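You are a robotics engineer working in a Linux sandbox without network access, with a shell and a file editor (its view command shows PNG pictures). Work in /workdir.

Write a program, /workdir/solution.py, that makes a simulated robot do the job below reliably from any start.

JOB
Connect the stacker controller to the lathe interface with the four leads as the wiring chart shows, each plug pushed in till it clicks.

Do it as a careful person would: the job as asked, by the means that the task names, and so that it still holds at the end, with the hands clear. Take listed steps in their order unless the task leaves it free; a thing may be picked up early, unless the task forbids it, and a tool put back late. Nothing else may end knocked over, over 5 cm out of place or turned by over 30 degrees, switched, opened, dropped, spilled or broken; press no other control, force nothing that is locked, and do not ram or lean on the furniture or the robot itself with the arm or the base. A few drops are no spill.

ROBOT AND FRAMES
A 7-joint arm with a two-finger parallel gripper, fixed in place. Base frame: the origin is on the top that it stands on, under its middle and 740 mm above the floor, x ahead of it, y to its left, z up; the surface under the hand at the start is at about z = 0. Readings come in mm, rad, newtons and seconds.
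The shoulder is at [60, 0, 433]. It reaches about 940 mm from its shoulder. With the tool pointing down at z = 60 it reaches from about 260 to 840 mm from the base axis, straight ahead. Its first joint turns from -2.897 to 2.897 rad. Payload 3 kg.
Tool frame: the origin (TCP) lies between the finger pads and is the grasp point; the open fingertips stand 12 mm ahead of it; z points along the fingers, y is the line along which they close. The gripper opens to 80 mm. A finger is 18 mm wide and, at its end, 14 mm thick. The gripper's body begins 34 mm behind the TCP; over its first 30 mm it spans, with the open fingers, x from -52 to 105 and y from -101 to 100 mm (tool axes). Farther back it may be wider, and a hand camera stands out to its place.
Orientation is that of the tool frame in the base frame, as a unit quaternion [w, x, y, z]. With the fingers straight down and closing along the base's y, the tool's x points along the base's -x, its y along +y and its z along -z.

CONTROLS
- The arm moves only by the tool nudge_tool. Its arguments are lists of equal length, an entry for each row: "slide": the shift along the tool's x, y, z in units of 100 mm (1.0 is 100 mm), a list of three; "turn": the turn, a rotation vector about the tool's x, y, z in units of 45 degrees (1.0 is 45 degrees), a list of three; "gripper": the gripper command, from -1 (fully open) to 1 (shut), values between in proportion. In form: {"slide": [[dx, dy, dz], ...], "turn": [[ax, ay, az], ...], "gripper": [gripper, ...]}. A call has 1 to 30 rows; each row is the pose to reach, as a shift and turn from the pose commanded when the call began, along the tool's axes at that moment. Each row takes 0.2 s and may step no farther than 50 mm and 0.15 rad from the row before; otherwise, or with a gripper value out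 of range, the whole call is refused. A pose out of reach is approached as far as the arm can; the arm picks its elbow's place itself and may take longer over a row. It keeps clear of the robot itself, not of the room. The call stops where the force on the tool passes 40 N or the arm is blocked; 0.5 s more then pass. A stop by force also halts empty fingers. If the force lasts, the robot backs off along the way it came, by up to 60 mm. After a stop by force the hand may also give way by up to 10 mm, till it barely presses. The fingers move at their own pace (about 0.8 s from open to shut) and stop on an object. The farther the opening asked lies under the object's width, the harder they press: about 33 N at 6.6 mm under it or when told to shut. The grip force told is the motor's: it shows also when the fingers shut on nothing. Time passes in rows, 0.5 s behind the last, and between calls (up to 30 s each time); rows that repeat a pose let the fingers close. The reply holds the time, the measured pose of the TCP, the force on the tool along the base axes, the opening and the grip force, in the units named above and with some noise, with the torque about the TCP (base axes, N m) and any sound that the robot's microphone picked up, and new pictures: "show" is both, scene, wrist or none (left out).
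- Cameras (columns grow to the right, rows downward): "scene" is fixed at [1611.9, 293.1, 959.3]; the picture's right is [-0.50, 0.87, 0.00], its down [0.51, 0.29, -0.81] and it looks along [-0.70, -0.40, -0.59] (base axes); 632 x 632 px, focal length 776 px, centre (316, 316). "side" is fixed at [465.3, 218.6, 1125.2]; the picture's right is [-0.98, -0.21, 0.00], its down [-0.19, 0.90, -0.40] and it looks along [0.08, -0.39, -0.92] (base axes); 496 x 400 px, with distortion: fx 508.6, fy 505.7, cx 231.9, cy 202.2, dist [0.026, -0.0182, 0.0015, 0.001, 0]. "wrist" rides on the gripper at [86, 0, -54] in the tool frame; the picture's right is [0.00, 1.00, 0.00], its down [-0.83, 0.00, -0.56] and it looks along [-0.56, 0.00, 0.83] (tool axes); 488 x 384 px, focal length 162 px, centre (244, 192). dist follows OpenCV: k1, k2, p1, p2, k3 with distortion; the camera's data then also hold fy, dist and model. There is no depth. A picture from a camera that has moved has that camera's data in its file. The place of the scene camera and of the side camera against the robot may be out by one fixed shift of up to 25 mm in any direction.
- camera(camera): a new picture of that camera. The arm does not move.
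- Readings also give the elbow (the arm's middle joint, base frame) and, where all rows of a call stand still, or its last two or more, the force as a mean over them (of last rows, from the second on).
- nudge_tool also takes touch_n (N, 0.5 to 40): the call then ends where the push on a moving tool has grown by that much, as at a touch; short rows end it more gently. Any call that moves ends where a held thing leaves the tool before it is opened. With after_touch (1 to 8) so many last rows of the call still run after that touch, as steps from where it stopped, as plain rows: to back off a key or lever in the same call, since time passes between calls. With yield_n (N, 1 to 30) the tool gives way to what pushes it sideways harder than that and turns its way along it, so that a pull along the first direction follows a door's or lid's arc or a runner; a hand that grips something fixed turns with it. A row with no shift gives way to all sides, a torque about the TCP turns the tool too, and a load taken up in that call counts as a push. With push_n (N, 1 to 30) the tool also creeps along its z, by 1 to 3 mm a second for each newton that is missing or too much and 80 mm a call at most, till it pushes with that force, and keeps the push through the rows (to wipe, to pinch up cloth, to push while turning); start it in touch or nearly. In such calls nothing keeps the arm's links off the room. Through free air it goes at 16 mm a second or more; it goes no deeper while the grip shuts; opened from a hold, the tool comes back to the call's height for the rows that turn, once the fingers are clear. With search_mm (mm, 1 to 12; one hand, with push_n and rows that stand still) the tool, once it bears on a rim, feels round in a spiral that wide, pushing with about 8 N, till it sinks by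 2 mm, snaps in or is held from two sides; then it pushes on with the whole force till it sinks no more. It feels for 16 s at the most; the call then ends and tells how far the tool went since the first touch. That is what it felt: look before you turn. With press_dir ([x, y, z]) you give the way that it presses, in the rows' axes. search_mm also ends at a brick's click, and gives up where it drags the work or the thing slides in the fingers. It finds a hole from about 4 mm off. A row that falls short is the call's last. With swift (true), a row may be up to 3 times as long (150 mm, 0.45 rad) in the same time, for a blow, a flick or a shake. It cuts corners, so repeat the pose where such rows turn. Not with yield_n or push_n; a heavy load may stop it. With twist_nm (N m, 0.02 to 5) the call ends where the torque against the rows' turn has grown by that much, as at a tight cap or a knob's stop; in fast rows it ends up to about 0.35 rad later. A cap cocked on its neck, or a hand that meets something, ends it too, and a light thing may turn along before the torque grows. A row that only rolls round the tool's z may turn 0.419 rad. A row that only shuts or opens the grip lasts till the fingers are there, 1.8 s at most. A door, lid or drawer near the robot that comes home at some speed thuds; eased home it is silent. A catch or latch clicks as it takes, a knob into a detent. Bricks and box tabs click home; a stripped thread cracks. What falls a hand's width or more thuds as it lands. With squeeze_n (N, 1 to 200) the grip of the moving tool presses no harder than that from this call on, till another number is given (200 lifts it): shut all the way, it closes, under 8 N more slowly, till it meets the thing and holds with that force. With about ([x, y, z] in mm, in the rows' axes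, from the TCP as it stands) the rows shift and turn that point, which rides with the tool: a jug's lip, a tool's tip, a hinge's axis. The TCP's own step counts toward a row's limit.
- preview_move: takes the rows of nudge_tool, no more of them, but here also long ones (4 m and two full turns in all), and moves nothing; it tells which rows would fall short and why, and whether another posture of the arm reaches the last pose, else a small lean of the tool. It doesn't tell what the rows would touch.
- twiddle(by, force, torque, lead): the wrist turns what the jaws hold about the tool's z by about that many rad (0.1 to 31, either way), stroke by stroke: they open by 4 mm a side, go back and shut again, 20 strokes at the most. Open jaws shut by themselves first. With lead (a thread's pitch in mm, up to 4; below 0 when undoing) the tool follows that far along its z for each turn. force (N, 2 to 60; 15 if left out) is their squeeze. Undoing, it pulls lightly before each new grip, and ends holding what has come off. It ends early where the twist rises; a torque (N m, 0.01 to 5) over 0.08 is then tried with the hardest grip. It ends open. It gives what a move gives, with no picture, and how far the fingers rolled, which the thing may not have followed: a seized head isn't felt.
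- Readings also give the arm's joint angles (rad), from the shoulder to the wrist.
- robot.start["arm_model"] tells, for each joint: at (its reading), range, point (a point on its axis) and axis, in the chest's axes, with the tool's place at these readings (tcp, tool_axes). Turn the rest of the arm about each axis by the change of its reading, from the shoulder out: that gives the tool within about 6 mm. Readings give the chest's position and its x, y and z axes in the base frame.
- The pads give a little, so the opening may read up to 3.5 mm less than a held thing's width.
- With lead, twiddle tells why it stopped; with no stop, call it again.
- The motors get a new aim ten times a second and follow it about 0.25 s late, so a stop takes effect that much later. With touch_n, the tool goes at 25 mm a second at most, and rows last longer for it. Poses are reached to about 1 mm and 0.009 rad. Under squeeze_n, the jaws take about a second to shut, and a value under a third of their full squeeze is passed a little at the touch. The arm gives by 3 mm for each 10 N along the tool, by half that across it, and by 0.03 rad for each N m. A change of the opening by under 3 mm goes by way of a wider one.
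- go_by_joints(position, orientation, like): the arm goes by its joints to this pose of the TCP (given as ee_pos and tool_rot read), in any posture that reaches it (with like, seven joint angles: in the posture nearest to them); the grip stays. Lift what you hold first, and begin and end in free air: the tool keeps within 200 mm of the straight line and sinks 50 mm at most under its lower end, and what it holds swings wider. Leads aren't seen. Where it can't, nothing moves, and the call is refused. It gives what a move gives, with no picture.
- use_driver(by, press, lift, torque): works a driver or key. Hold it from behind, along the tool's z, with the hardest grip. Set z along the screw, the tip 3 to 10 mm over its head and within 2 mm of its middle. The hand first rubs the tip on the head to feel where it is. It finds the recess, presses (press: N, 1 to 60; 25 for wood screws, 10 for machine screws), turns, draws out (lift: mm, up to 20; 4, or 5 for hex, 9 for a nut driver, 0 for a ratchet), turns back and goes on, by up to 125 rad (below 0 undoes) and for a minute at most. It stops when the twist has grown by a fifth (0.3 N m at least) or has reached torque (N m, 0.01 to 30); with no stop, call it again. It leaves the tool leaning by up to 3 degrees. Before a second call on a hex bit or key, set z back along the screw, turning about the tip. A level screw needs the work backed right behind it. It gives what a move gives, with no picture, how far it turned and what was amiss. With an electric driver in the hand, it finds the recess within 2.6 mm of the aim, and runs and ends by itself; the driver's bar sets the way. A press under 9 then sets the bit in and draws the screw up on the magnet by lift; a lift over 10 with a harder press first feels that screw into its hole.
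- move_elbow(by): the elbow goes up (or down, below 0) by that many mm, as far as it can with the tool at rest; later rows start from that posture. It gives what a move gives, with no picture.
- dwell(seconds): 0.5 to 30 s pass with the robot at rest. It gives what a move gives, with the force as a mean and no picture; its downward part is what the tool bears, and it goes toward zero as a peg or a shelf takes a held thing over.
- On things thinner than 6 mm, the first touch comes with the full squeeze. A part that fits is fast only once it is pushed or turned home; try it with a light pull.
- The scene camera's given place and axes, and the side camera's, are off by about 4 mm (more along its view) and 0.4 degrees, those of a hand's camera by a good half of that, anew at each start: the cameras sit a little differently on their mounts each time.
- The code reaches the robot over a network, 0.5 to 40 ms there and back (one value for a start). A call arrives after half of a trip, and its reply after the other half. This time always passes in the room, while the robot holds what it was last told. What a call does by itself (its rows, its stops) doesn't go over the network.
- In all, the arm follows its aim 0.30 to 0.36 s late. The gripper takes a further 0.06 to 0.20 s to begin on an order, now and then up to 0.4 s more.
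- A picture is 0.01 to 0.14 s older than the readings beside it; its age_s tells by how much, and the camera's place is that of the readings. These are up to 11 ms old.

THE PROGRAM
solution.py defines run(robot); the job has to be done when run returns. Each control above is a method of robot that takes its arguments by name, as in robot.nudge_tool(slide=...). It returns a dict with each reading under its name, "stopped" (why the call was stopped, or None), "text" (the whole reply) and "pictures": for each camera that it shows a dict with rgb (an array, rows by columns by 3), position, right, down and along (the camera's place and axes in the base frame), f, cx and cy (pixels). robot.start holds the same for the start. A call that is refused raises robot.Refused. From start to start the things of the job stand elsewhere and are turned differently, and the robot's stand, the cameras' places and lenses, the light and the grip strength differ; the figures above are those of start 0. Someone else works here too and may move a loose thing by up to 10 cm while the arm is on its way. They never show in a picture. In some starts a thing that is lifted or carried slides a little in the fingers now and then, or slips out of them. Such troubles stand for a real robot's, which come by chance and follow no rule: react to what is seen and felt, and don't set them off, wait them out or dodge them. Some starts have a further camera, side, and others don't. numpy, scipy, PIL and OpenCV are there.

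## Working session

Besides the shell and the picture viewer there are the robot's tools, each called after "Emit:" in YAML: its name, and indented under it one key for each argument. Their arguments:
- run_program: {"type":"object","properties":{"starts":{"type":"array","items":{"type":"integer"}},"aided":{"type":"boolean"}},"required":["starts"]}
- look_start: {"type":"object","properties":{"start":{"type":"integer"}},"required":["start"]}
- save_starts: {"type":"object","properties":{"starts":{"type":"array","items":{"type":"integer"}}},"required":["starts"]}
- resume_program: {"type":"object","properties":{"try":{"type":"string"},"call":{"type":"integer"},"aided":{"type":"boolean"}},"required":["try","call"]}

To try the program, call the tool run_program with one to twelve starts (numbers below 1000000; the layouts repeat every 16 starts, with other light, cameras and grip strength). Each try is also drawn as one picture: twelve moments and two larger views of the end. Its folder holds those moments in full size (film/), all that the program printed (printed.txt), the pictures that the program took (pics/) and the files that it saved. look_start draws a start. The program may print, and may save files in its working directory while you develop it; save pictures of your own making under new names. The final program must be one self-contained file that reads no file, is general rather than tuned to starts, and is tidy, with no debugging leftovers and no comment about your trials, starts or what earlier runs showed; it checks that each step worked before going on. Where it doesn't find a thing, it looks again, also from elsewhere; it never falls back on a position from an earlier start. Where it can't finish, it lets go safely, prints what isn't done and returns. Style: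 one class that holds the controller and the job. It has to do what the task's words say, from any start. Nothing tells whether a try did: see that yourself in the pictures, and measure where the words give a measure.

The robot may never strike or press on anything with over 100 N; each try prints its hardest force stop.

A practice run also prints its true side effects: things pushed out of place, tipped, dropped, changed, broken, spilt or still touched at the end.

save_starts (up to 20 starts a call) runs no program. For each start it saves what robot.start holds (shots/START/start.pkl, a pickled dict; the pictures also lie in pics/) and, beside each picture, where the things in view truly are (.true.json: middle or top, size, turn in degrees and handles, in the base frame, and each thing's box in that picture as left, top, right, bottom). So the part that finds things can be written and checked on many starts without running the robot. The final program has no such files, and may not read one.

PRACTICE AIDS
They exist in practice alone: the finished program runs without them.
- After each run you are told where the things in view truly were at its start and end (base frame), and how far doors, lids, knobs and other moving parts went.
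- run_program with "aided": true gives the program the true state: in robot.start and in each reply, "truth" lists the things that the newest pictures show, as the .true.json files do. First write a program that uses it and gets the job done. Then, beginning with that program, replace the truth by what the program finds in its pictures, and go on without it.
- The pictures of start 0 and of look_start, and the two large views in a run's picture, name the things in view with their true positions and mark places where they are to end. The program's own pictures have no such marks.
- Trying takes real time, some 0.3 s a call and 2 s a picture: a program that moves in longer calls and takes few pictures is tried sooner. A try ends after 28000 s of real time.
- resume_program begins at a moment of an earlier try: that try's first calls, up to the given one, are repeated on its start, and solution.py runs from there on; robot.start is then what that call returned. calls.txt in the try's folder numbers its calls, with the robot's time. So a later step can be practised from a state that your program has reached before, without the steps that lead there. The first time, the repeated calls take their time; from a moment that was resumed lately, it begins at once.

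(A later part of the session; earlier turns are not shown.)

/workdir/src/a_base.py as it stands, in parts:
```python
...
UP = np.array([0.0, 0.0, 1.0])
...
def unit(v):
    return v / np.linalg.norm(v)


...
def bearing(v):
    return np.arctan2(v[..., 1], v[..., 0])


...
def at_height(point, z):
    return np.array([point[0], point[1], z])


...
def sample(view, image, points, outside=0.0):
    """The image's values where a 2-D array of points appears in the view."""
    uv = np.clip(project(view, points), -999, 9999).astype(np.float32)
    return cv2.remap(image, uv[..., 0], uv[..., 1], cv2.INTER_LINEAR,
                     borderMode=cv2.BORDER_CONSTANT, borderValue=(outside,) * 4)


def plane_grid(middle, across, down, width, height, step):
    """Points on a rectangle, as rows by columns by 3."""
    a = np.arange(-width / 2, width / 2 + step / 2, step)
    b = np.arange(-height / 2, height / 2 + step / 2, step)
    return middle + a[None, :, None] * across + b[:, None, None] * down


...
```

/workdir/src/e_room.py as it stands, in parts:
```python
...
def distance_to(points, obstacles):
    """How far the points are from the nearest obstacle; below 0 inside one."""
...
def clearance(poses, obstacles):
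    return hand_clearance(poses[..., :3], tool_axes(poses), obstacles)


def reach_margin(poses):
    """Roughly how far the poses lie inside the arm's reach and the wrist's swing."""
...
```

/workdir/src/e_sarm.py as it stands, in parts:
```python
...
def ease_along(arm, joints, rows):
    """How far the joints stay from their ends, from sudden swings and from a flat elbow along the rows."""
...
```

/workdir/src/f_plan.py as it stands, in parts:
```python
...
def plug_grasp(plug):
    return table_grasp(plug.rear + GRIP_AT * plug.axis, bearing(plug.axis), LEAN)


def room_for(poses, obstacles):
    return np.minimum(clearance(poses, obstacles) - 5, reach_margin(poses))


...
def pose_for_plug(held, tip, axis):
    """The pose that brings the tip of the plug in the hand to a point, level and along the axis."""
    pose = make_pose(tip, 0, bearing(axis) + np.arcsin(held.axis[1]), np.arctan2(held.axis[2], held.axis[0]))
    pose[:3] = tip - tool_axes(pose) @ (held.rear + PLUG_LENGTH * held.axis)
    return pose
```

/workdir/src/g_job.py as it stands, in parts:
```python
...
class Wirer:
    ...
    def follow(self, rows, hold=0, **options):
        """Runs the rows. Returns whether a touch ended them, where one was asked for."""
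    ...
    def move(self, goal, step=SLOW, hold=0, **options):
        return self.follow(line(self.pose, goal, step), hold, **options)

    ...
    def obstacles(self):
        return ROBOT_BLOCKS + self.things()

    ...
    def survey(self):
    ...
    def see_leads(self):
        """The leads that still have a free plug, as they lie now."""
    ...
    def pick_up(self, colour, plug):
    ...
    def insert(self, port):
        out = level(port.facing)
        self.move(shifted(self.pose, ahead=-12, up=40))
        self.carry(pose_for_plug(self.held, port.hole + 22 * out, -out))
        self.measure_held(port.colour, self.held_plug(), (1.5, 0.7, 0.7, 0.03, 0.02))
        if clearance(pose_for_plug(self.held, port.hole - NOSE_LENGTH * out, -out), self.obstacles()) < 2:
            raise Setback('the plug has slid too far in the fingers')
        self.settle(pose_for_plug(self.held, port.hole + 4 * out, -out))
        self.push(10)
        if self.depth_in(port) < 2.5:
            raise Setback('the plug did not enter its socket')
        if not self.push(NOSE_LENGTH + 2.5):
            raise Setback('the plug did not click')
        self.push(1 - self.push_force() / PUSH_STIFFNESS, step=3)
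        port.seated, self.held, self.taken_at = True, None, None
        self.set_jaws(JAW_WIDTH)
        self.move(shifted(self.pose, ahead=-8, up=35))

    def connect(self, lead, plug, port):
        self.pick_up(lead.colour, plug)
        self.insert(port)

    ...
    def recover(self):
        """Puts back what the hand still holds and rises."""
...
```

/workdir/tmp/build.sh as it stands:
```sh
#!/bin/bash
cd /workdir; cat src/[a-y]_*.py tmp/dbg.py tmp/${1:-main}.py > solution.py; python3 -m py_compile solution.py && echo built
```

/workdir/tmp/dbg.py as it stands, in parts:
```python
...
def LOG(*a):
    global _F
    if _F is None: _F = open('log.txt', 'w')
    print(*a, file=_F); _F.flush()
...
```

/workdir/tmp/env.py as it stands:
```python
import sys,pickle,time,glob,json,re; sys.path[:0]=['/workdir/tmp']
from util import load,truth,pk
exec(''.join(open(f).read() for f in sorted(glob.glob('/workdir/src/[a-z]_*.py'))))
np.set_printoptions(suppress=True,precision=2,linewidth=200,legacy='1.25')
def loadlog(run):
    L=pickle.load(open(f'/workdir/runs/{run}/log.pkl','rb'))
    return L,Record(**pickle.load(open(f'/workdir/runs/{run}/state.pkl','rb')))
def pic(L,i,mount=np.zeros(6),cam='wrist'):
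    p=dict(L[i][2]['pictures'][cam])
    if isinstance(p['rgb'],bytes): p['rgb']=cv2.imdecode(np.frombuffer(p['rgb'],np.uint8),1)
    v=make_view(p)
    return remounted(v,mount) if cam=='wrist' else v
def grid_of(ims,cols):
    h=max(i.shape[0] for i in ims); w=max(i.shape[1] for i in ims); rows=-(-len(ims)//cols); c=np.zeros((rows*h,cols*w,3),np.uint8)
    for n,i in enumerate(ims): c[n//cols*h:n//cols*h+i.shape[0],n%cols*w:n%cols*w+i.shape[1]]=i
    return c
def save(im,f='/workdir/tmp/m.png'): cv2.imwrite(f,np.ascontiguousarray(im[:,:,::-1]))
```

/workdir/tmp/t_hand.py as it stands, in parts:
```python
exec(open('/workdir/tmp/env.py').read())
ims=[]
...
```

Emit:
run_program:
  starts: [0,1,7,8,9,10,11,12,13,14,15]

```text
start 0: the program ran to its end; ended at 46 s after 22 calls; force stops 0; side effects: none; picture: runs/011_start0/film.png
truly, at the start (base frame, mm): yellow lead middle [552.0, -181.0, 3.0]; yellow plug middle [830.0, -125.0, 7.0], turned -86.0 degrees; yellow plug middle [271.0, -225.0, 7.0], turned -80.0 degrees; blue lead middle [540.0, -150.0, 5.0]; blue plug middle [818.0, -208.0, 7.0], turned -95.0 degrees; blue plug middle [260.0, -97.0, 7.0], turned -96.0 degrees; red lead middle [399.0, -288.0, 3.0]; red plug middle [682.0, -309.0, 7.0], turned -93.0 degrees; red plug middle [115.0, -266.0, 7.0], turned -93.0 degrees; green lead middle [432.0, -138.0, 3.0]; green plug middle [712.0, -127.0, 7.0], turned -95.0 degrees; green plug middle [151.0, -136.0, 7.0], turned -101.0 degrees
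truly, at the end (base frame, mm): yellow lead middle [552.0, -181.0, 3.0]; yellow plug middle [830.0, -125.0, 7.0], turned -86.0 degrees; yellow plug middle [271.0, -225.0, 7.0], turned -80.0 degrees; blue lead middle [540.0, -150.0, 5.0]; blue plug middle [818.0, -208.0, 7.0], turned -95.0 degrees; blue plug middle [260.0, -97.0, 7.0], turned -96.0 degrees; red lead middle [399.0, -288.0, 3.0]; red plug middle [682.0, -309.0, 7.0], turned -93.0 degrees; red plug middle [115.0, -266.0, 7.0], turned -93.0 degrees; green lead middle [432.0, -138.0, 3.0]; green plug middle [712.0, -127.0, 7.0], turned -95.0 degrees; green plug middle [151.0, -136.0, 7.0], turned -101.0 degrees
True [2, 2, 2, 2]
real 26 calls 22

start 1: the program ran to its end; ended at 54 s after 25 calls; force stops 0; side effects: none; picture: runs/011_start1/film.png
truly, at the start (base frame, mm): yellow lead middle [337.0, 304.0, 3.0]; yellow plug middle [364.0, 586.0, 7.0], turned -4.0 degrees; yellow plug middle [311.0, 23.0, 7.0], turned 0.0 degrees; blue lead middle [197.0, 308.0, 4.0]; blue plug middle [164.0, 556.0, 7.0], turned 153.0 degrees; blue plug middle [266.0, 53.0, 7.0], turned -10.0 degrees; red lead middle [300.0, 409.0, 4.0]; red plug middle [268.0, 690.0, 7.0], turned 8.0 degrees; red plug middle [339.0, 128.0, 7.0], turned -2.0 degrees; green lead middle [202.0, 327.0, 3.0]; green plug middle [202.0, 611.0, 7.0], turned 0.0 degrees; green plug middle [192.0, 44.0, 7.0], turned -1.0 degrees
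truly, at the end (base frame, mm): yellow lead middle [337.0, 304.0, 3.0]; yellow plug middle [364.0, 586.0, 7.0], turned -4.0 degrees; yellow plug middle [311.0, 23.0, 7.0], turned 0.0 degrees; blue lead middle [197.0, 308.0, 4.0]; blue plug middle [164.0, 556.0, 7.0], turned 153.0 degrees; blue plug middle [266.0, 53.0, 7.0], turned -10.0 degrees; red lead middle [300.0, 409.0, 4.0]; red plug middle [268.0, 690.0, 7.0], turned 8.0 degrees; red plug middle [339.0, 128.0, 7.0], turned -2.0 degrees; green lead middle [202.0, 327.0, 3.0]; green plug middle [202.0, 611.0, 7.0], turned 0.0 degrees; green plug middle [192.0, 44.0, 7.0], turned -1.0 degrees
True [2, 2, 2, 2]
real 33 calls 25

start 7: the program ran to its end; ended at 42 s after 25 calls; force stops 0; side effects: none; picture: runs/011_start7/film.png
truly, at the start (base frame, mm): yellow lead middle [444.0, -225.0, 3.0]; yellow plug middle [729.0, -221.0, 7.0], turned -88.0 degrees; yellow plug middle [160.0, -228.0, 7.0], turned -88.0 degrees; blue lead middle [525.0, 11.0, 3.0]; blue plug middle [805.0, -37.0, 7.0], turned -99.0 degrees; blue plug middle [244.0, 59.0, 7.0], turned -99.0 degrees; red lead middle [508.0, -106.0, 3.0]; red plug middle [792.0, -120.0, 7.0], turned -92.0 degrees; red plug middle [224.0, -91.0, 7.0], turned -92.0 degrees; green lead middle [336.0, -144.0, 3.0]; green plug middle [621.0, -133.0, 7.0], turned -86.0 degrees; green plug middle [52.0, -156.0, 7.0], turned -87.0 degrees
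truly, at the end (base frame, mm): yellow lead middle [444.0, -225.0, 3.0]; yellow plug middle [729.0, -221.0, 7.0], turned -88.0 degrees; yellow plug middle [160.0, -228.0, 7.0], turned -88.0 degrees; blue lead middle [525.0, 11.0, 3.0]; blue plug middle [805.0, -37.0, 7.0], turned -99.0 degrees; blue plug middle [244.0, 59.0, 7.0], turned -99.0 degrees; red lead middle [508.0, -106.0, 3.0]; red plug middle [792.0, -120.0, 7.0], turned -92.0 degrees; red plug middle [224.0, -91.0, 7.0], turned -92.0 degrees; green lead middle [336.0, -144.0, 3.0]; green plug middle [621.0, -133.0, 7.0], turned -86.0 degrees; green plug middle [52.0, -156.0, 7.0], turned -87.0 degrees
True [2, 1, 1, 2]
real 31 calls 25

start 8: the program ran to its end; ended at 47 s after 22 calls; force stops 0; side effects: none; picture: runs/011_start8/film.png
truly, at the start (base frame, mm): yellow lead middle [472.0, -287.0, 3.0]; yellow plug middle [756.0, -301.0, 7.0], turned -93.0 degrees; yellow plug middle [189.0, -290.0, 7.0], turned -89.0 degrees; blue lead middle [472.0, -58.0, 3.0]; blue plug middle [752.0, -113.0, 7.0], turned -100.0 degrees; blue plug middle [193.0, -4.0, 7.0], turned -100.0 degrees; red lead middle [327.0, -278.0, 5.0]; red plug middle [552.0, -131.0, 7.0], turned -42.0 degrees; red plug middle [52.0, -314.0, 7.0], turned -88.0 degrees; green lead middle [318.0, -225.0, 3.0]; green plug middle [602.0, -241.0, 7.0], turned -92.0 degrees; green plug middle [34.0, -211.0, 7.0], turned -92.0 degrees
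truly, at the end (base frame, mm): yellow lead middle [472.0, -287.0, 3.0]; yellow plug middle [756.0, -301.0, 7.0], turned -93.0 degrees; yellow plug middle [189.0, -290.0, 7.0], turned -89.0 degrees; blue lead middle [472.0, -58.0, 3.0]; blue plug middle [752.0, -113.0, 7.0], turned -100.0 degrees; blue plug middle [193.0, -4.0, 7.0], turned -100.0 degrees; red lead middle [327.0, -278.0, 5.0]; red plug middle [552.0, -131.0, 7.0], turned -42.0 degrees; red plug middle [52.0, -314.0, 7.0], turned -88.0 degrees; green lead middle [318.0, -225.0, 3.0]; green plug middle [602.0, -241.0, 7.0], turned -92.0 degrees; green plug middle [34.0, -211.0, 7.0], turned -92.0 degrees
True [2, 2, 2, 2]
real 27 calls 22

start 9: the program ran to its end; ended at 37 s after 15 calls; force stops 1, the hardest at 40 N; side effects: none; picture: runs/011_start9/film.png
truly, at the start (base frame, mm): yellow lead middle [470.0, -247.0, 4.0]; yellow plug middle [749.0, -295.0, 7.0], turned -91.0 degrees; yellow plug middle [191.0, -207.0, 7.0], turned -88.0 degrees; blue lead middle [492.0, -106.0, 3.0]; blue plug middle [776.0, -95.0, 7.0], turned -87.0 degrees; blue plug middle [207.0, -116.0, 7.0], turned -87.0 degrees; red lead middle [500.0, -201.0, 4.0]; red plug middle [782.0, -183.0, 7.0], turned -81.0 degrees; red plug middle [233.0, -152.0, 7.0], turned 179.0 degrees; green lead middle [371.0, -249.0, 5.0]; green plug middle [643.0, -176.0, 8.0], turned -155.0 degrees; green plug middle [89.0, -260.0, 7.0], turned -94.0 degrees
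truly, at the end (base frame, mm): yellow lead middle [470.0, -247.0, 4.0]; yellow plug middle [749.0, -295.0, 7.0], turned -91.0 degrees; yellow plug middle [191.0, -207.0, 7.0], turned -88.0 degrees; blue lead middle [492.0, -106.0, 3.0]; blue plug middle [776.0, -95.0, 7.0], turned -87.0 degrees; blue plug middle [207.0, -116.0, 7.0], turned -87.0 degrees; red lead middle [500.0, -201.0, 4.0]; red plug middle [782.0, -183.0, 7.0], turned -81.0 degrees; red plug middle [233.0, -152.0, 7.0], turned 179.0 degrees; green lead middle [371.0, -249.0, 5.0]; green plug middle [643.0, -176.0, 8.0], turned -155.0 degrees; green plug middle [89.0, -260.0, 7.0], turned -94.0 degrees; wiring chart middle [894.0, -577.0, 133.0], turned -175.0 degrees
 reach'}")
<run_path>.Setback: the arm fell short: stopped in row 16: the force on the tool passed its limit at 40 N (the readings are from after the stop); the commanded pose is now the measured one

real 19 calls 15

start 10: the program ran to its end; ended at 44 s after 22 calls; force stops 0; side effects: none; picture: runs/011_start10/film.png
truly, at the start (base frame, mm): yellow lead middle [362.0, -455.0, 3.0]; yellow plug middle [554.0, -665.0, 7.0], turned -137.0 degrees; yellow plug middle [170.0, -244.0, 7.0], turned -136.0 degrees; blue lead middle [473.0, -378.0, 5.0]; blue plug middle [644.0, -597.0, 7.0], turned 58.0 degrees; blue plug middle [313.0, -149.0, 7.0], turned -130.0 degrees; red lead middle [255.0, -435.0, 3.0]; red plug middle [450.0, -642.0, 7.0], turned -136.0 degrees; red plug middle [61.0, -227.0, 7.0], turned -136.0 degrees; green lead middle [425.0, -331.0, 3.0]; green plug middle [655.0, -499.0, 7.0], turned -122.0 degrees; green plug middle [197.0, -161.0, 7.0], turned -125.0 degrees
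truly, at the end (base frame, mm): yellow lead middle [362.0, -455.0, 3.0]; yellow plug middle [554.0, -665.0, 7.0], turned -137.0 degrees; yellow plug middle [170.0, -244.0, 7.0], turned -136.0 degrees; blue lead middle [473.0, -378.0, 5.0]; blue plug middle [644.0, -597.0, 7.0], turned 58.0 degrees; blue plug middle [313.0, -149.0, 7.0], turned -130.0 degrees; red lead middle [255.0, -435.0, 3.0]; red plug middle [450.0, -642.0, 7.0], turned -136.0 degrees; red plug middle [61.0, -227.0, 7.0], turned -136.0 degrees; green lead middle [425.0, -331.0, 3.0]; green plug middle [655.0, -499.0, 7.0], turned -122.0 degrees; green plug middle [197.0, -161.0, 7.0], turned -125.0 degrees
True [2, 2, 2, 2]
real 28 calls 22

start 11: the program ran to its end; ended at 46 s after 20 calls; force stops 0; side effects: none; picture: runs/011_start11/film.png
truly, at the start (base frame, mm): yellow lead middle [566.0, -119.0, 3.0]; yellow plug middle [846.0, -73.0, 7.0], turned -82.0 degrees; yellow plug middle [283.0, -156.0, 7.0], turned -80.0 degrees; blue lead middle [606.0, -35.0, 5.0]; blue plug middle [885.0, -28.0, 7.0], turned 101.0 degrees; blue plug middle [347.0, 56.0, 7.0], turned -127.0 degrees; red lead middle [507.0, -96.0, 4.0]; red plug middle [788.0, -122.0, 7.0], turned -94.0 degrees; red plug middle [224.0, -71.0, 7.0], turned -96.0 degrees; green lead middle [573.0, 30.0, 3.0]; green plug middle [853.0, 81.0, 7.0], turned -76.0 degrees; green plug middle [295.0, -31.0, 7.0], turned -78.0 degrees
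truly, at the end (base frame, mm): yellow lead middle [566.0, -119.0, 3.0]; yellow plug middle [846.0, -73.0, 7.0], turned -82.0 degrees; yellow plug middle [283.0, -156.0, 7.0], turned -80.0 degrees; blue lead middle [606.0, -35.0, 5.0]; blue plug middle [885.0, -28.0, 7.0], turned 101.0 degrees; blue plug middle [347.0, 56.0, 7.0], turned -127.0 degrees; red lead middle [507.0, -96.0, 4.0]; red plug middle [788.0, -122.0, 7.0], turned -94.0 degrees; red plug middle [224.0, -71.0, 7.0], turned -96.0 degrees; green lead middle [573.0, 30.0, 3.0]; green plug middle [853.0, 81.0, 7.0], turned -76.0 degrees; green plug middle [295.0, -31.0, 7.0], turned -78.0 degrees
True [2, 2, 2, 2]
real 27 calls 20

start 12: the program ran to its end; ended at 43 s after 20 calls; force stops 0; side effects: none; picture: runs/011_start12/film.png
truly, at the start (base frame, mm): yellow lead middle [509.0, -228.0, 4.0]; yellow plug middle [792.0, -219.0, 7.0], turned -85.0 degrees; yellow plug middle [226.0, -228.0, 7.0], turned -91.0 degrees; blue lead middle [399.0, -163.0, 6.0]; blue plug middle [680.0, -116.0, 7.0], turned -85.0 degrees; blue plug middle [117.0, -195.0, 7.0], turned 89.0 degrees; red lead middle [583.0, -224.0, 3.0]; red plug middle [856.0, -157.0, 7.0], turned -78.0 degrees; red plug middle [309.0, -279.0, 7.0], turned -87.0 degrees; green lead middle [419.0, -179.0, 3.0]; green plug middle [700.0, -167.0, 7.0], turned -78.0 degrees; green plug middle [139.0, -158.0, 7.0], turned -90.0 degrees
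truly, at the end (base frame, mm): yellow lead middle [509.0, -228.0, 4.0]; yellow plug middle [792.0, -219.0, 7.0], turned -85.0 degrees; yellow plug middle [226.0, -228.0, 7.0], turned -91.0 degrees; blue lead middle [399.0, -163.0, 6.0]; blue plug middle [680.0, -116.0, 7.0], turned -85.0 degrees; blue plug middle [117.0, -195.0, 7.0], turned 89.0 degrees; red lead middle [583.0, -224.0, 3.0]; red plug middle [856.0, -157.0, 7.0], turned -78.0 degrees; red plug middle [309.0, -279.0, 7.0], turned -87.0 degrees; green lead middle [419.0, -179.0, 3.0]; green plug middle [700.0, -167.0, 7.0], turned -78.0 degrees; green plug middle [139.0, -158.0, 7.0], turned -90.0 degrees
True [2, 2, 2, 2]
real 28 calls 20

start 13: the program ran to its end; ended at 50 s after 24 calls; force stops 0; side effects: none; picture: runs/011_start13/film.png
truly, at the start (base frame, mm): yellow lead middle [367.0, -250.0, 3.0]; yellow plug middle [648.0, -206.0, 7.0], turned -80.0 degrees; yellow plug middle [85.0, -293.0, 7.0], turned -80.0 degrees; blue lead middle [552.0, -188.0, 3.0]; blue plug middle [832.0, -149.0, 7.0], turned -84.0 degrees; blue plug middle [274.0, -236.0, 7.0], turned -84.0 degrees; red lead middle [534.0, -283.0, 3.0]; red plug middle [815.0, -244.0, 7.0], turned -81.0 degrees; red plug middle [252.0, -322.0, 7.0], turned -81.0 degrees; green lead middle [520.0, -184.0, 4.0]; green plug middle [804.0, -200.0, 7.0], turned -91.0 degrees; green plug middle [238.0, -173.0, 7.0], turned -89.0 degrees
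truly, at the end (base frame, mm): yellow lead middle [367.0, -250.0, 3.0]; yellow plug middle [648.0, -206.0, 7.0], turned -80.0 degrees; yellow plug middle [85.0, -293.0, 7.0], turned -80.0 degrees; blue lead middle [552.0, -188.0, 3.0]; blue plug middle [832.0, -149.0, 7.0], turned -84.0 degrees; blue plug middle [274.0, -236.0, 7.0], turned -84.0 degrees; red lead middle [534.0, -283.0, 3.0]; red plug middle [815.0, -244.0, 7.0], turned -81.0 degrees; red plug middle [252.0, -322.0, 7.0], turned -81.0 degrees; green lead middle [520.0, -184.0, 4.0]; green plug middle [804.0, -200.0, 7.0], turned -91.0 degrees; green plug middle [238.0, -173.0, 7.0], turned -89.0 degrees
True [2, 2, 2, 2]
real 32 calls 24

start 14: the program ran to its end; ended at 48 s after 23 calls; force stops 0; side effects: none; picture: runs/011_start14/film.png
truly, at the start (base frame, mm): yellow lead middle [543.0, 201.0, 4.0]; yellow plug middle [696.0, 441.0, 7.0], turned -35.0 degrees; yellow plug middle [397.0, -42.0, 7.0], turned -35.0 degrees; blue lead middle [400.0, 271.0, 3.0]; blue plug middle [599.0, 475.0, 7.0], turned -43.0 degrees; blue plug middle [201.0, 68.0, 7.0], turned -43.0 degrees; red lead middle [523.0, 197.0, 3.0]; red plug middle [728.0, 390.0, 7.0], turned -44.0 degrees; red plug middle [343.0, -21.0, 7.0], turned -34.0 degrees; green lead middle [419.0, 127.0, 3.0]; green plug middle [606.0, 342.0, 7.0], turned -39.0 degrees; green plug middle [234.0, -88.0, 7.0], turned -40.0 degrees
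truly, at the end (base frame, mm): yellow lead middle [543.0, 201.0, 4.0]; yellow plug middle [696.0, 441.0, 7.0], turned -35.0 degrees; yellow plug middle [397.0, -42.0, 7.0], turned -35.0 degrees; blue lead middle [400.0, 271.0, 3.0]; blue plug middle [599.0, 475.0, 7.0], turned -43.0 degrees; blue plug middle [201.0, 68.0, 7.0], turned -43.0 degrees; red lead middle [523.0, 197.0, 3.0]; red plug middle [728.0, 390.0, 7.0], turned -44.0 degrees; red plug middle [343.0, -21.0, 7.0], turned -34.0 degrees; green lead middle [419.0, 127.0, 3.0]; green plug middle [606.0, 342.0, 7.0], turned -39.0 degrees; green plug middle [234.0, -88.0, 7.0], turned -40.0 degrees
True [2, 2, 2, 2]
real 31 calls 23

start 15: the program ran to its end; ended at 47 s after 23 calls; force stops 0; side effects: none; picture: runs/011_start15/film.png
truly, at the start (base frame, mm): yellow lead middle [470.0, 103.0, 3.0]; yellow plug middle [682.0, 294.0, 7.0], turned -48.0 degrees; yellow plug middle [257.0, -86.0, 7.0], turned -47.0 degrees; blue lead middle [505.0, 281.0, 6.0]; blue plug middle [729.0, 452.0, 7.0], turned 121.0 degrees; blue plug middle [261.0, 145.0, 7.0], turned -78.0 degrees; red lead middle [575.0, 216.0, 3.0]; red plug middle [788.0, 405.0, 7.0], turned -47.0 degrees; red plug middle [362.0, 27.0, 7.0], turned -45.0 degrees; green lead middle [397.0, 238.0, 3.0]; green plug middle [599.0, 437.0, 7.0], turned -49.0 degrees; green plug middle [186.0, 50.0, 7.0], turned -58.0 degrees
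truly, at the end (base frame, mm): yellow lead middle [470.0, 103.0, 3.0]; yellow plug middle [682.0, 294.0, 7.0], turned -48.0 degrees; yellow plug middle [257.0, -86.0, 7.0], turned -47.0 degrees; blue lead middle [505.0, 281.0, 6.0]; blue plug middle [729.0, 452.0, 7.0], turned 121.0 degrees; blue plug middle [261.0, 145.0, 7.0], turned -78.0 degrees; red lead middle [575.0, 216.0, 3.0]; red plug middle [788.0, 405.0, 7.0], turned -47.0 degrees; red plug middle [362.0, 27.0, 7.0], turned -45.0 degrees; green lead middle [397.0, 238.0, 3.0]; green plug middle [599.0, 437.0, 7.0], turned -49.0 degrees; green plug middle [186.0, 50.0, 7.0], turned -58.0 degrees
True [2, 2, 2, 2]
real 31 calls 23
```

```bash
cd /workdir && cut -c1-250 runs/011_start9/log.txt | grep -v "^  \+\(File\|[a-z~^]\)" | head -32; cat > tmp/t_layouts.py <<'EOF'
exec(open('/workdir/tmp/env.py').read())
ims=[]
for s in range(16):
    run=f'011_start{s}' if s in (0,1,7,8,10,11,12,13,14,15) else f'010_start{s}'
    if s==9: continue
    L,S=loadlog(run); b=S.bench; n=np.cross(UP,b.along); step=2.5
    w=Wirer.__new__(Wirer); w.__dict__.update(vars(S)); obs=w.obstacles()
    grid=plane_grid(b.middle+120*b.out+5*UP-50*b.along,b.along,-n,1180,560,step)
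    px=lambda q:(int(((np.r_[q[:2],0]-grid[0,0])@b.along)/step),int(((np.r_[q[:2],0]-grid[0,0])@-n)/step))
    ids=[i for i,x in enumerate(L) if x[0]=='camera'][-2:]
    V=[pic(L,i,S.mount) for i in ids]; d=[np.linalg.norm(grid-v.place,axis=2) for v in V]
    im=np.where((d[0]<d[1])[...,None],sample(V[0],V[0].rgb,grid),sample(V[1],V[1].rgb,grid)).copy()
    im[distance_to(grid,obs)<0]=(90,70,70)
    for l in S.leads:
        for p in l.plugs:
            g=plug_grasp(p); c,r=clearance(g,obs),reach_margin(g)
            if min(c,r)<15: cv2.putText(im,f'c{c:.0f}' if c<r else f'r{r:.0f}',px(p.rear+55*p.axis-20*b.along),0,.42,(255,255,255),1)
    cv2.putText(im,f'{s}',(3,14),0,.5,(255,255,0),1); ims.append(im)
save(grid_of(ims,3))
EOF
python3 tmp/t_layouts.py
```

```text
= find_work_area {middle=[ 450.5 -198.5    0. ] along=<-0.3,0.0>} (0.3s)
= find_chart {score=0.96 facing=1.64 foot=[ 900.5 -481.5    0. ]} (1.5s)
   #1 nudge 1  t 3.3 [510.1, 23.1, 313.5] F [-0.1, 0.8, 0.0] w 28.6 j [ 0.  -0.1  0.   2.5  0.   0.7  0. ]  
   #2 go_by 0 {'like': [0.8, 0.4, -0.6, 2.8, 2.0, -0.4, -3.4]} t 8.7 [320.7, -147.7, 200.1] F [0.9, -0.3, -0.8] w 28.6 j [ 0.7  0.4 -0.5  2.8  1.9 -0.4 -3.3]  
   #3 nudge 2  t 9.8 [321.4, -148.6, 199.9] F [-0.1, 0.1, -0.4] w 28.6 j [ 0.7  0.4 -0.5  2.8  1.9 -0.4 -3.3]  
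   #4 camera pic 4
   #5 nudge 1  t 10.8 [320.4, -149.2, 199.9] F [0.7, -0.3, -0.1] w 28.6 j [ 0.7  0.4 -0.5  2.8  1.9 -0.4 -3.3]  
   #6 go_by 0 {'like': [-0.4, 0.5, 0.3, 2.0, -1.1, 0.9, -0.9]} t 15.7 [630.8, -149.3, 200.0] F [0.4, 0.8, -1.0] w 28.6 j [-0.4  0.5  0.3  2.  -1.1  0.8 -0.9]  
   #7 nudge 2  t 16.8 [630.8, -149.2, 199.7] F [0.3, -0.3, 0.0] w 28.6 j [-0.4  0.5  0.3  2.  -1.1  0.8 -0.9]  
   #8 camera pic 8
= find_socket_rows [{middle=[ 546.7 -473.4   50. ] facing=1.57 pitch=50.00 score=0.50}, {middle=[ 269.7 -353.6   50. ] facing=1.57 pitch=50.00 score=0.50}] (1.6s)
   #9 nudge 17  t 22.5 [438.1, -237.2, 162.9] F [0.6, 0.0, -0.1] w 28.6 j [-0.7  0.3  0.1  2.4 -0.3  0.7 -0.2]  
   #10 nudge 16  t 26.4 [269.0, -315.1, 130.5] F [0.9, -0.4, -0.2] w 28.6 j [-0.9  0.3 -0.   2.8  0.2  0.1  0.4]  
   #11 camera pic 11
   #12 nudge 11  t 29.3 [548.4, -433.9, 129.0] F [0.2, 0.2, 0.1] w 28.6 j [-0.6  0.8 -0.1  1.8  0.1  0.6  0.8]  
   #13 camera pic 13
   #14 nudge 18  t 33.7 [547.1, -382.0, 129.6] F [-0.4, 0.0, 0.7] w 28.6 j [-0.6  0.8  0.1  1.6 -0.4  1.1 -0.5]  
   #15 nudge 18  t 37.4 [547.6, -343.9, 111.9] F [-0.2, 0.3, -0.8] w 28.6 j [-0.4  0.7 -0.1  2.  -1.6  0.7 -0.6]  stopped in row 16: the force on the tool passed its limit at 40 N (the
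Traceback (most recent call last):
<run_path>.Setback: the arm fell short: stopped in row 16: the force on the tool passed its limit at 40 N (the readings are from after the stop); the commanded pose is now the measured one
```

View /workdir/tmp/m.png

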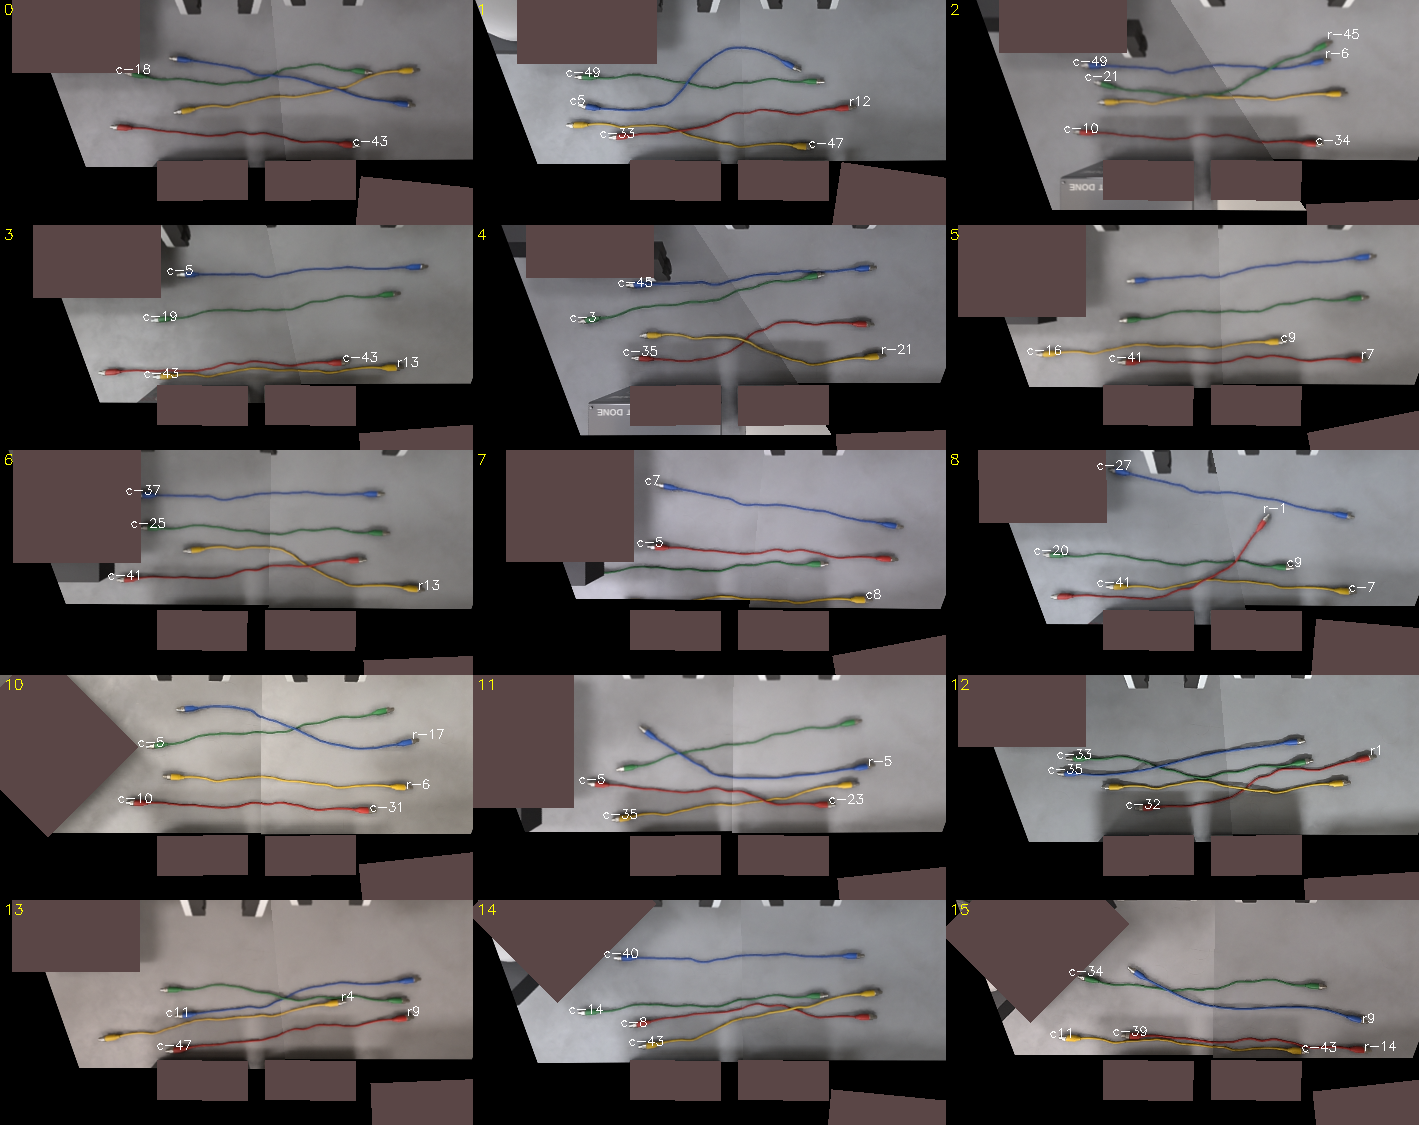

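```bash
cd /workdir && cat > tmp/main_x.py <<'EOF'
def snap(w):
    w.robot.camera(camera='scene'); w.robot.camera(camera='wrist')
def main(w):
    w.survey(); b=w.bench
    uv=lambda p:np.array([(p[:3]-b.middle)@b.along,(p[:3]-b.middle)@b.out]).round()
    at=lambda u,v:b.middle+u*b.along+v*b.out
    leads={l.colour:l for l in w.see_leads()}
    x=round(w.robot.start['ee_pos'][0])
    obs=w.obstacles()
    cands=[]
    for l in leads.values():
        if len(l.plugs)<2: continue
        r=[room_for(plug_grasp(p),obs) for p in l.plugs]; i=int(np.argmax(r))
        if r[i]>0 and r[1-i]<-10: cands.append((uv(l.plugs[1-i].rear)[1],l,l.plugs[i],l.plugs[1-i]))
    _,l,p,free=min(cands,key=lambda c:c[0]); LOG('choose',l.colour,uv(p.rear),uv(free.rear))
    near=uv(p.rear)[0]<0
    port=[q for q in l.ports if q.side==('lathe' if near else 'stacker')][0]
    w.pick_up(l.colour,p)
    g=w.pose.copy(); top=at(np.clip(uv(free.rear)[0],-150,150),120)
    rows=np.array([np.r_[g[:2]+(top[:2]-g[:2])*f**1.5,g[2]+(620-g[2])*f,g[3:]] for f in np.linspace(0,1,41)[1:]])
    LOG('ease',ease_along(w.arm,w.joints,rows))
    w.follow(rows[:20]); snap(w); w.follow(rows[20:],hold=2); snap(w)
    P=at(230,200) if near else at(-130,260)
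    goal=pose_for_plug(w.held,port.hole+60*b.out,-b.out); goal[2]=100
    way=unit(at_height(goal,0)-P)
    over=np.r_[(P+60*way)[:2],620,g[3:]]
    w.move(over,20,hold=5); snap(w)
    rows=np.array([np.r_[over[:2]+(goal[:2]-over[:2])*f,620+(100-620)*f**1.3,g[3]+(goal[3]-g[3])*f**2,g[4]] for f in np.linspace(0,1,41)[1:]])
    LOG('ease',ease_along(w.arm,w.joints,rows))
    w.follow(rows[:20]); snap(w); w.follow(rows[20:]); snap(w)
    try: w.insert(port)
    except Setback as e: print(e); w.recover()
    w.robot.camera(camera='scene')
    l={l.colour:l for l in w.see_leads()}[l.colour]
    print(l.colour,'aim',uv(P),np.degrees(bearing(-way)-bearing(b.along)).round(),'got',[(uv(p.rear+53*p.axis),np.degrees(bearing(p.axis)-bearing(b.along)).round()) for p in l.plugs])
    try: w.connect(l,l.plugs[0],l.ports[0])
    except Setback as e: print(e); w.recover()
    w.robot.camera(camera='scene'); w.see_leads()
EOF
sed -i 's/        self.move(shifted(self.pose, ahead=-12, up=40))/        self.move(shifted(self.pose, ahead=-12, up=max(55 - self.pose[2], 0)))/' src/g_job.py; tmp/build.sh main_x
```

```text
built
```

Emit:
run_program:
  starts: [0,1,3,14]

```text
start 0: the program ran to its end; ended at 101 s after 57 calls; force stops 0; side effects: none; picture: runs/012_start0/film.png
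truly, at the start (base frame, mm): yellow lead middle [552.0, -181.0, 3.0]; yellow plug middle [830.0, -125.0, 7.0], turned -86.0 degrees; yellow plug middle [271.0, -225.0, 7.0], turned -80.0 degrees; blue lead middle [540.0, -150.0, 5.0]; blue plug middle [818.0, -208.0, 7.0], turned -95.0 degrees; blue plug middle [260.0, -97.0, 7.0], turned -96.0 degrees; red lead middle [399.0, -288.0, 3.0]; red plug middle [682.0, -309.0, 7.0], turned -93.0 degrees; red plug middle [115.0, -266.0, 7.0], turned -93.0 degrees; green lead middle [432.0, -138.0, 3.0]; green plug middle [712.0, -127.0, 7.0], turned -95.0 degrees; green plug middle [151.0, -136.0, 7.0], turned -101.0 degrees
truly, at the end (base frame, mm): yellow lead middle [552.0, -181.0, 3.0]; yellow plug middle [830.0, -125.0, 7.0], turned -86.0 degrees; yellow plug middle [271.0, -225.0, 7.0], turned -80.0 degrees; blue lead middle [540.0, -149.0, 5.0]; blue plug middle [818.0, -208.0, 7.0], turned -95.0 degrees; blue plug middle [260.0, -97.0, 7.0], turned -95.0 degrees; red lead middle [392.0, -254.0, 3.0]; red plug middle [671.0, -210.0, 7.0], turned -84.0 degrees; red plug middle [113.0, -267.0, 8.0], turned 173.0 degrees; green lead middle [432.0, -138.0, 3.0]; green plug middle [712.0, -127.0, 7.0], turned -95.0 degrees; green plug middle [151.0, -136.0, 7.0], turned -101.0 degrees
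the red plug does not sit right in the fingers
^^^^^^^^^^^^^^^^^^^^^^^^^^^^^^^^^^
  File "solution.py", line 916, in travel
    raise Setback('no clear way to where the hand has to go')
<run_path>.Setback: no clear way to where the hand has to go

real 88 calls 57

start 1: the program ran to its end; ended at 170 s after 99 calls; force stops 0; side effects: none; picture: runs/012_start1/film.png
truly, at the start (base frame, mm): yellow lead middle [337.0, 304.0, 3.0]; yellow plug middle [364.0, 586.0, 7.0], turned -4.0 degrees; yellow plug middle [311.0, 23.0, 7.0], turned 0.0 degrees; blue lead middle [197.0, 308.0, 4.0]; blue plug middle [164.0, 556.0, 7.0], turned 153.0 degrees; blue plug middle [266.0, 53.0, 7.0], turned -10.0 degrees; red lead middle [300.0, 409.0, 4.0]; red plug middle [268.0, 690.0, 7.0], turned 8.0 degrees; red plug middle [339.0, 128.0, 7.0], turned -2.0 degrees; green lead middle [202.0, 327.0, 3.0]; green plug middle [202.0, 611.0, 7.0], turned 0.0 degrees; green plug middle [192.0, 44.0, 7.0], turned -1.0 degrees
truly, at the end (base frame, mm): yellow lead middle [223.0, 340.0, 5.0]; yellow plug middle [261.0, 607.0, 7.0], turned -23.0 degrees; yellow plug middle [315.0, 87.0, 7.0], turned 22.0 degrees; blue lead middle [185.0, 293.0, 5.0]; blue plug middle [163.0, 557.0, 7.0], turned 158.0 degrees; blue plug middle [277.0, 29.0, 7.0], turned 10.0 degrees; red lead middle [334.0, 422.0, 3.0]; red plug middle [270.0, 694.0, 7.0], turned 30.0 degrees; red plug middle [341.0, 139.0, 7.0], turned 0.0 degrees; green lead middle [199.0, 328.0, 3.0]; green plug middle [202.0, 611.0, 7.0], turned 0.0 degrees; green plug middle [192.0, 44.0, 7.0], turned -2.0 degrees
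the yellow plug does not sit right in the fingers
yellow aim [230. 200.] 18.0 got [(array([217., 153.]), 8.0), (array([-411.,   88.]), -180.0)]
the plug did not enter its socket
real 133 calls 99

start 3: the program ran to its end; ended at 75 s after 39 calls; force stops 0; side effects: io yellow stacker is still touched; picture: runs/012_start3/film.png
truly, at the start (base frame, mm): yellow lead middle [455.0, -315.0, 3.0]; yellow plug middle [739.0, -304.0, 7.0], turned -87.0 degrees; yellow plug middle [171.0, -326.0, 7.0], turned -86.0 degrees; blue lead middle [515.0, -64.0, 3.0]; blue plug middle [799.0, -54.0, 7.0], turned -87.0 degrees; blue plug middle [230.0, -74.0, 7.0], turned -87.0 degrees; red lead middle [322.0, -304.0, 3.0]; red plug middle [606.0, -292.0, 7.0], turned -87.0 degrees; red plug middle [37.0, -316.0, 7.0], turned -86.0 degrees; green lead middle [449.0, -153.0, 3.0]; green plug middle [732.0, -122.0, 7.0], turned -82.0 degrees; green plug middle [166.0, -185.0, 7.0], turned -83.0 degrees
truly, at the end (base frame, mm): yellow lead middle [187.0, -284.0, 383.0]; yellow plug middle [265.0, -207.0, 614.0], turned 172.0 degrees; yellow plug middle [131.0, -307.0, 104.0], turned -122.0 degrees; blue lead middle [515.0, -64.0, 3.0]; blue plug middle [799.0, -54.0, 7.0], turned -87.0 degrees; blue plug middle [230.0, -74.0, 7.0], turned -87.0 degrees; red lead middle [322.0, -304.0, 3.0]; red plug middle [606.0, -292.0, 7.0], turned -87.0 degrees; red plug middle [37.0, -316.0, 7.0], turned -88.0 degrees; green lead middle [449.0, -153.0, 3.0]; green plug middle [732.0, -122.0, 7.0], turned -82.0 degrees; green plug middle [166.0, -185.0, 7.0], turned -83.0 degrees
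^^^^^^^^^^^^^^^^^^^^
  File "solution.py", line 831, in follow
    raise Setback(f"the arm fell short: {self.reply['stopped'] or 'out of reach'}")
<run_path>.Setback: the arm fell short: out of reach

real 56 calls 39

start 14: the program ran to its end; ended at 90 s after 51 calls; force stops 0; side effects: io yellow stacker is still touched; picture: runs/012_start14/film.png
truly, at the start (base frame, mm): yellow lead middle [543.0, 201.0, 4.0]; yellow plug middle [696.0, 441.0, 7.0], turned -35.0 degrees; yellow plug middle [397.0, -42.0, 7.0], turned -35.0 degrees; blue lead middle [400.0, 271.0, 3.0]; blue plug middle [599.0, 475.0, 7.0], turned -43.0 degrees; blue plug middle [201.0, 68.0, 7.0], turned -43.0 degrees; red lead middle [523.0, 197.0, 3.0]; red plug middle [728.0, 390.0, 7.0], turned -44.0 degrees; red plug middle [343.0, -21.0, 7.0], turned -34.0 degrees; green lead middle [419.0, 127.0, 3.0]; green plug middle [606.0, 342.0, 7.0], turned -39.0 degrees; green plug middle [234.0, -88.0, 7.0], turned -40.0 degrees
truly, at the end (base frame, mm): yellow lead middle [502.0, 199.0, 22.0]; yellow plug middle [628.0, 309.0, 92.0], turned -91.0 degrees; yellow plug middle [312.0, 74.0, 7.0], turned 89.0 degrees; blue lead middle [400.0, 271.0, 3.0]; blue plug middle [599.0, 475.0, 7.0], turned -43.0 degrees; blue plug middle [201.0, 68.0, 7.0], turned -43.0 degrees; red lead middle [521.0, 199.0, 3.0]; red plug middle [728.0, 390.0, 7.0], turned -44.0 degrees; red plug middle [339.0, -17.0, 7.0], turned -28.0 degrees; green lead middle [419.0, 127.0, 3.0]; green plug middle [606.0, 342.0, 7.0], turned -39.0 degrees; wiring chart middle [1035.0, 263.0, 133.0], turned -141.0 degrees
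no clear way to carry the lead
, up=25))
    ~~~~~~~~~~^^^^^^^^^^^^^^^^^^^^^^^^^^^^^^^
  File "solution.py", line 920, in carry
    raise Setback('no clear way to carry the lead')
<run_path>.Setback: no clear way to carry the lead

real 74 calls 51
```

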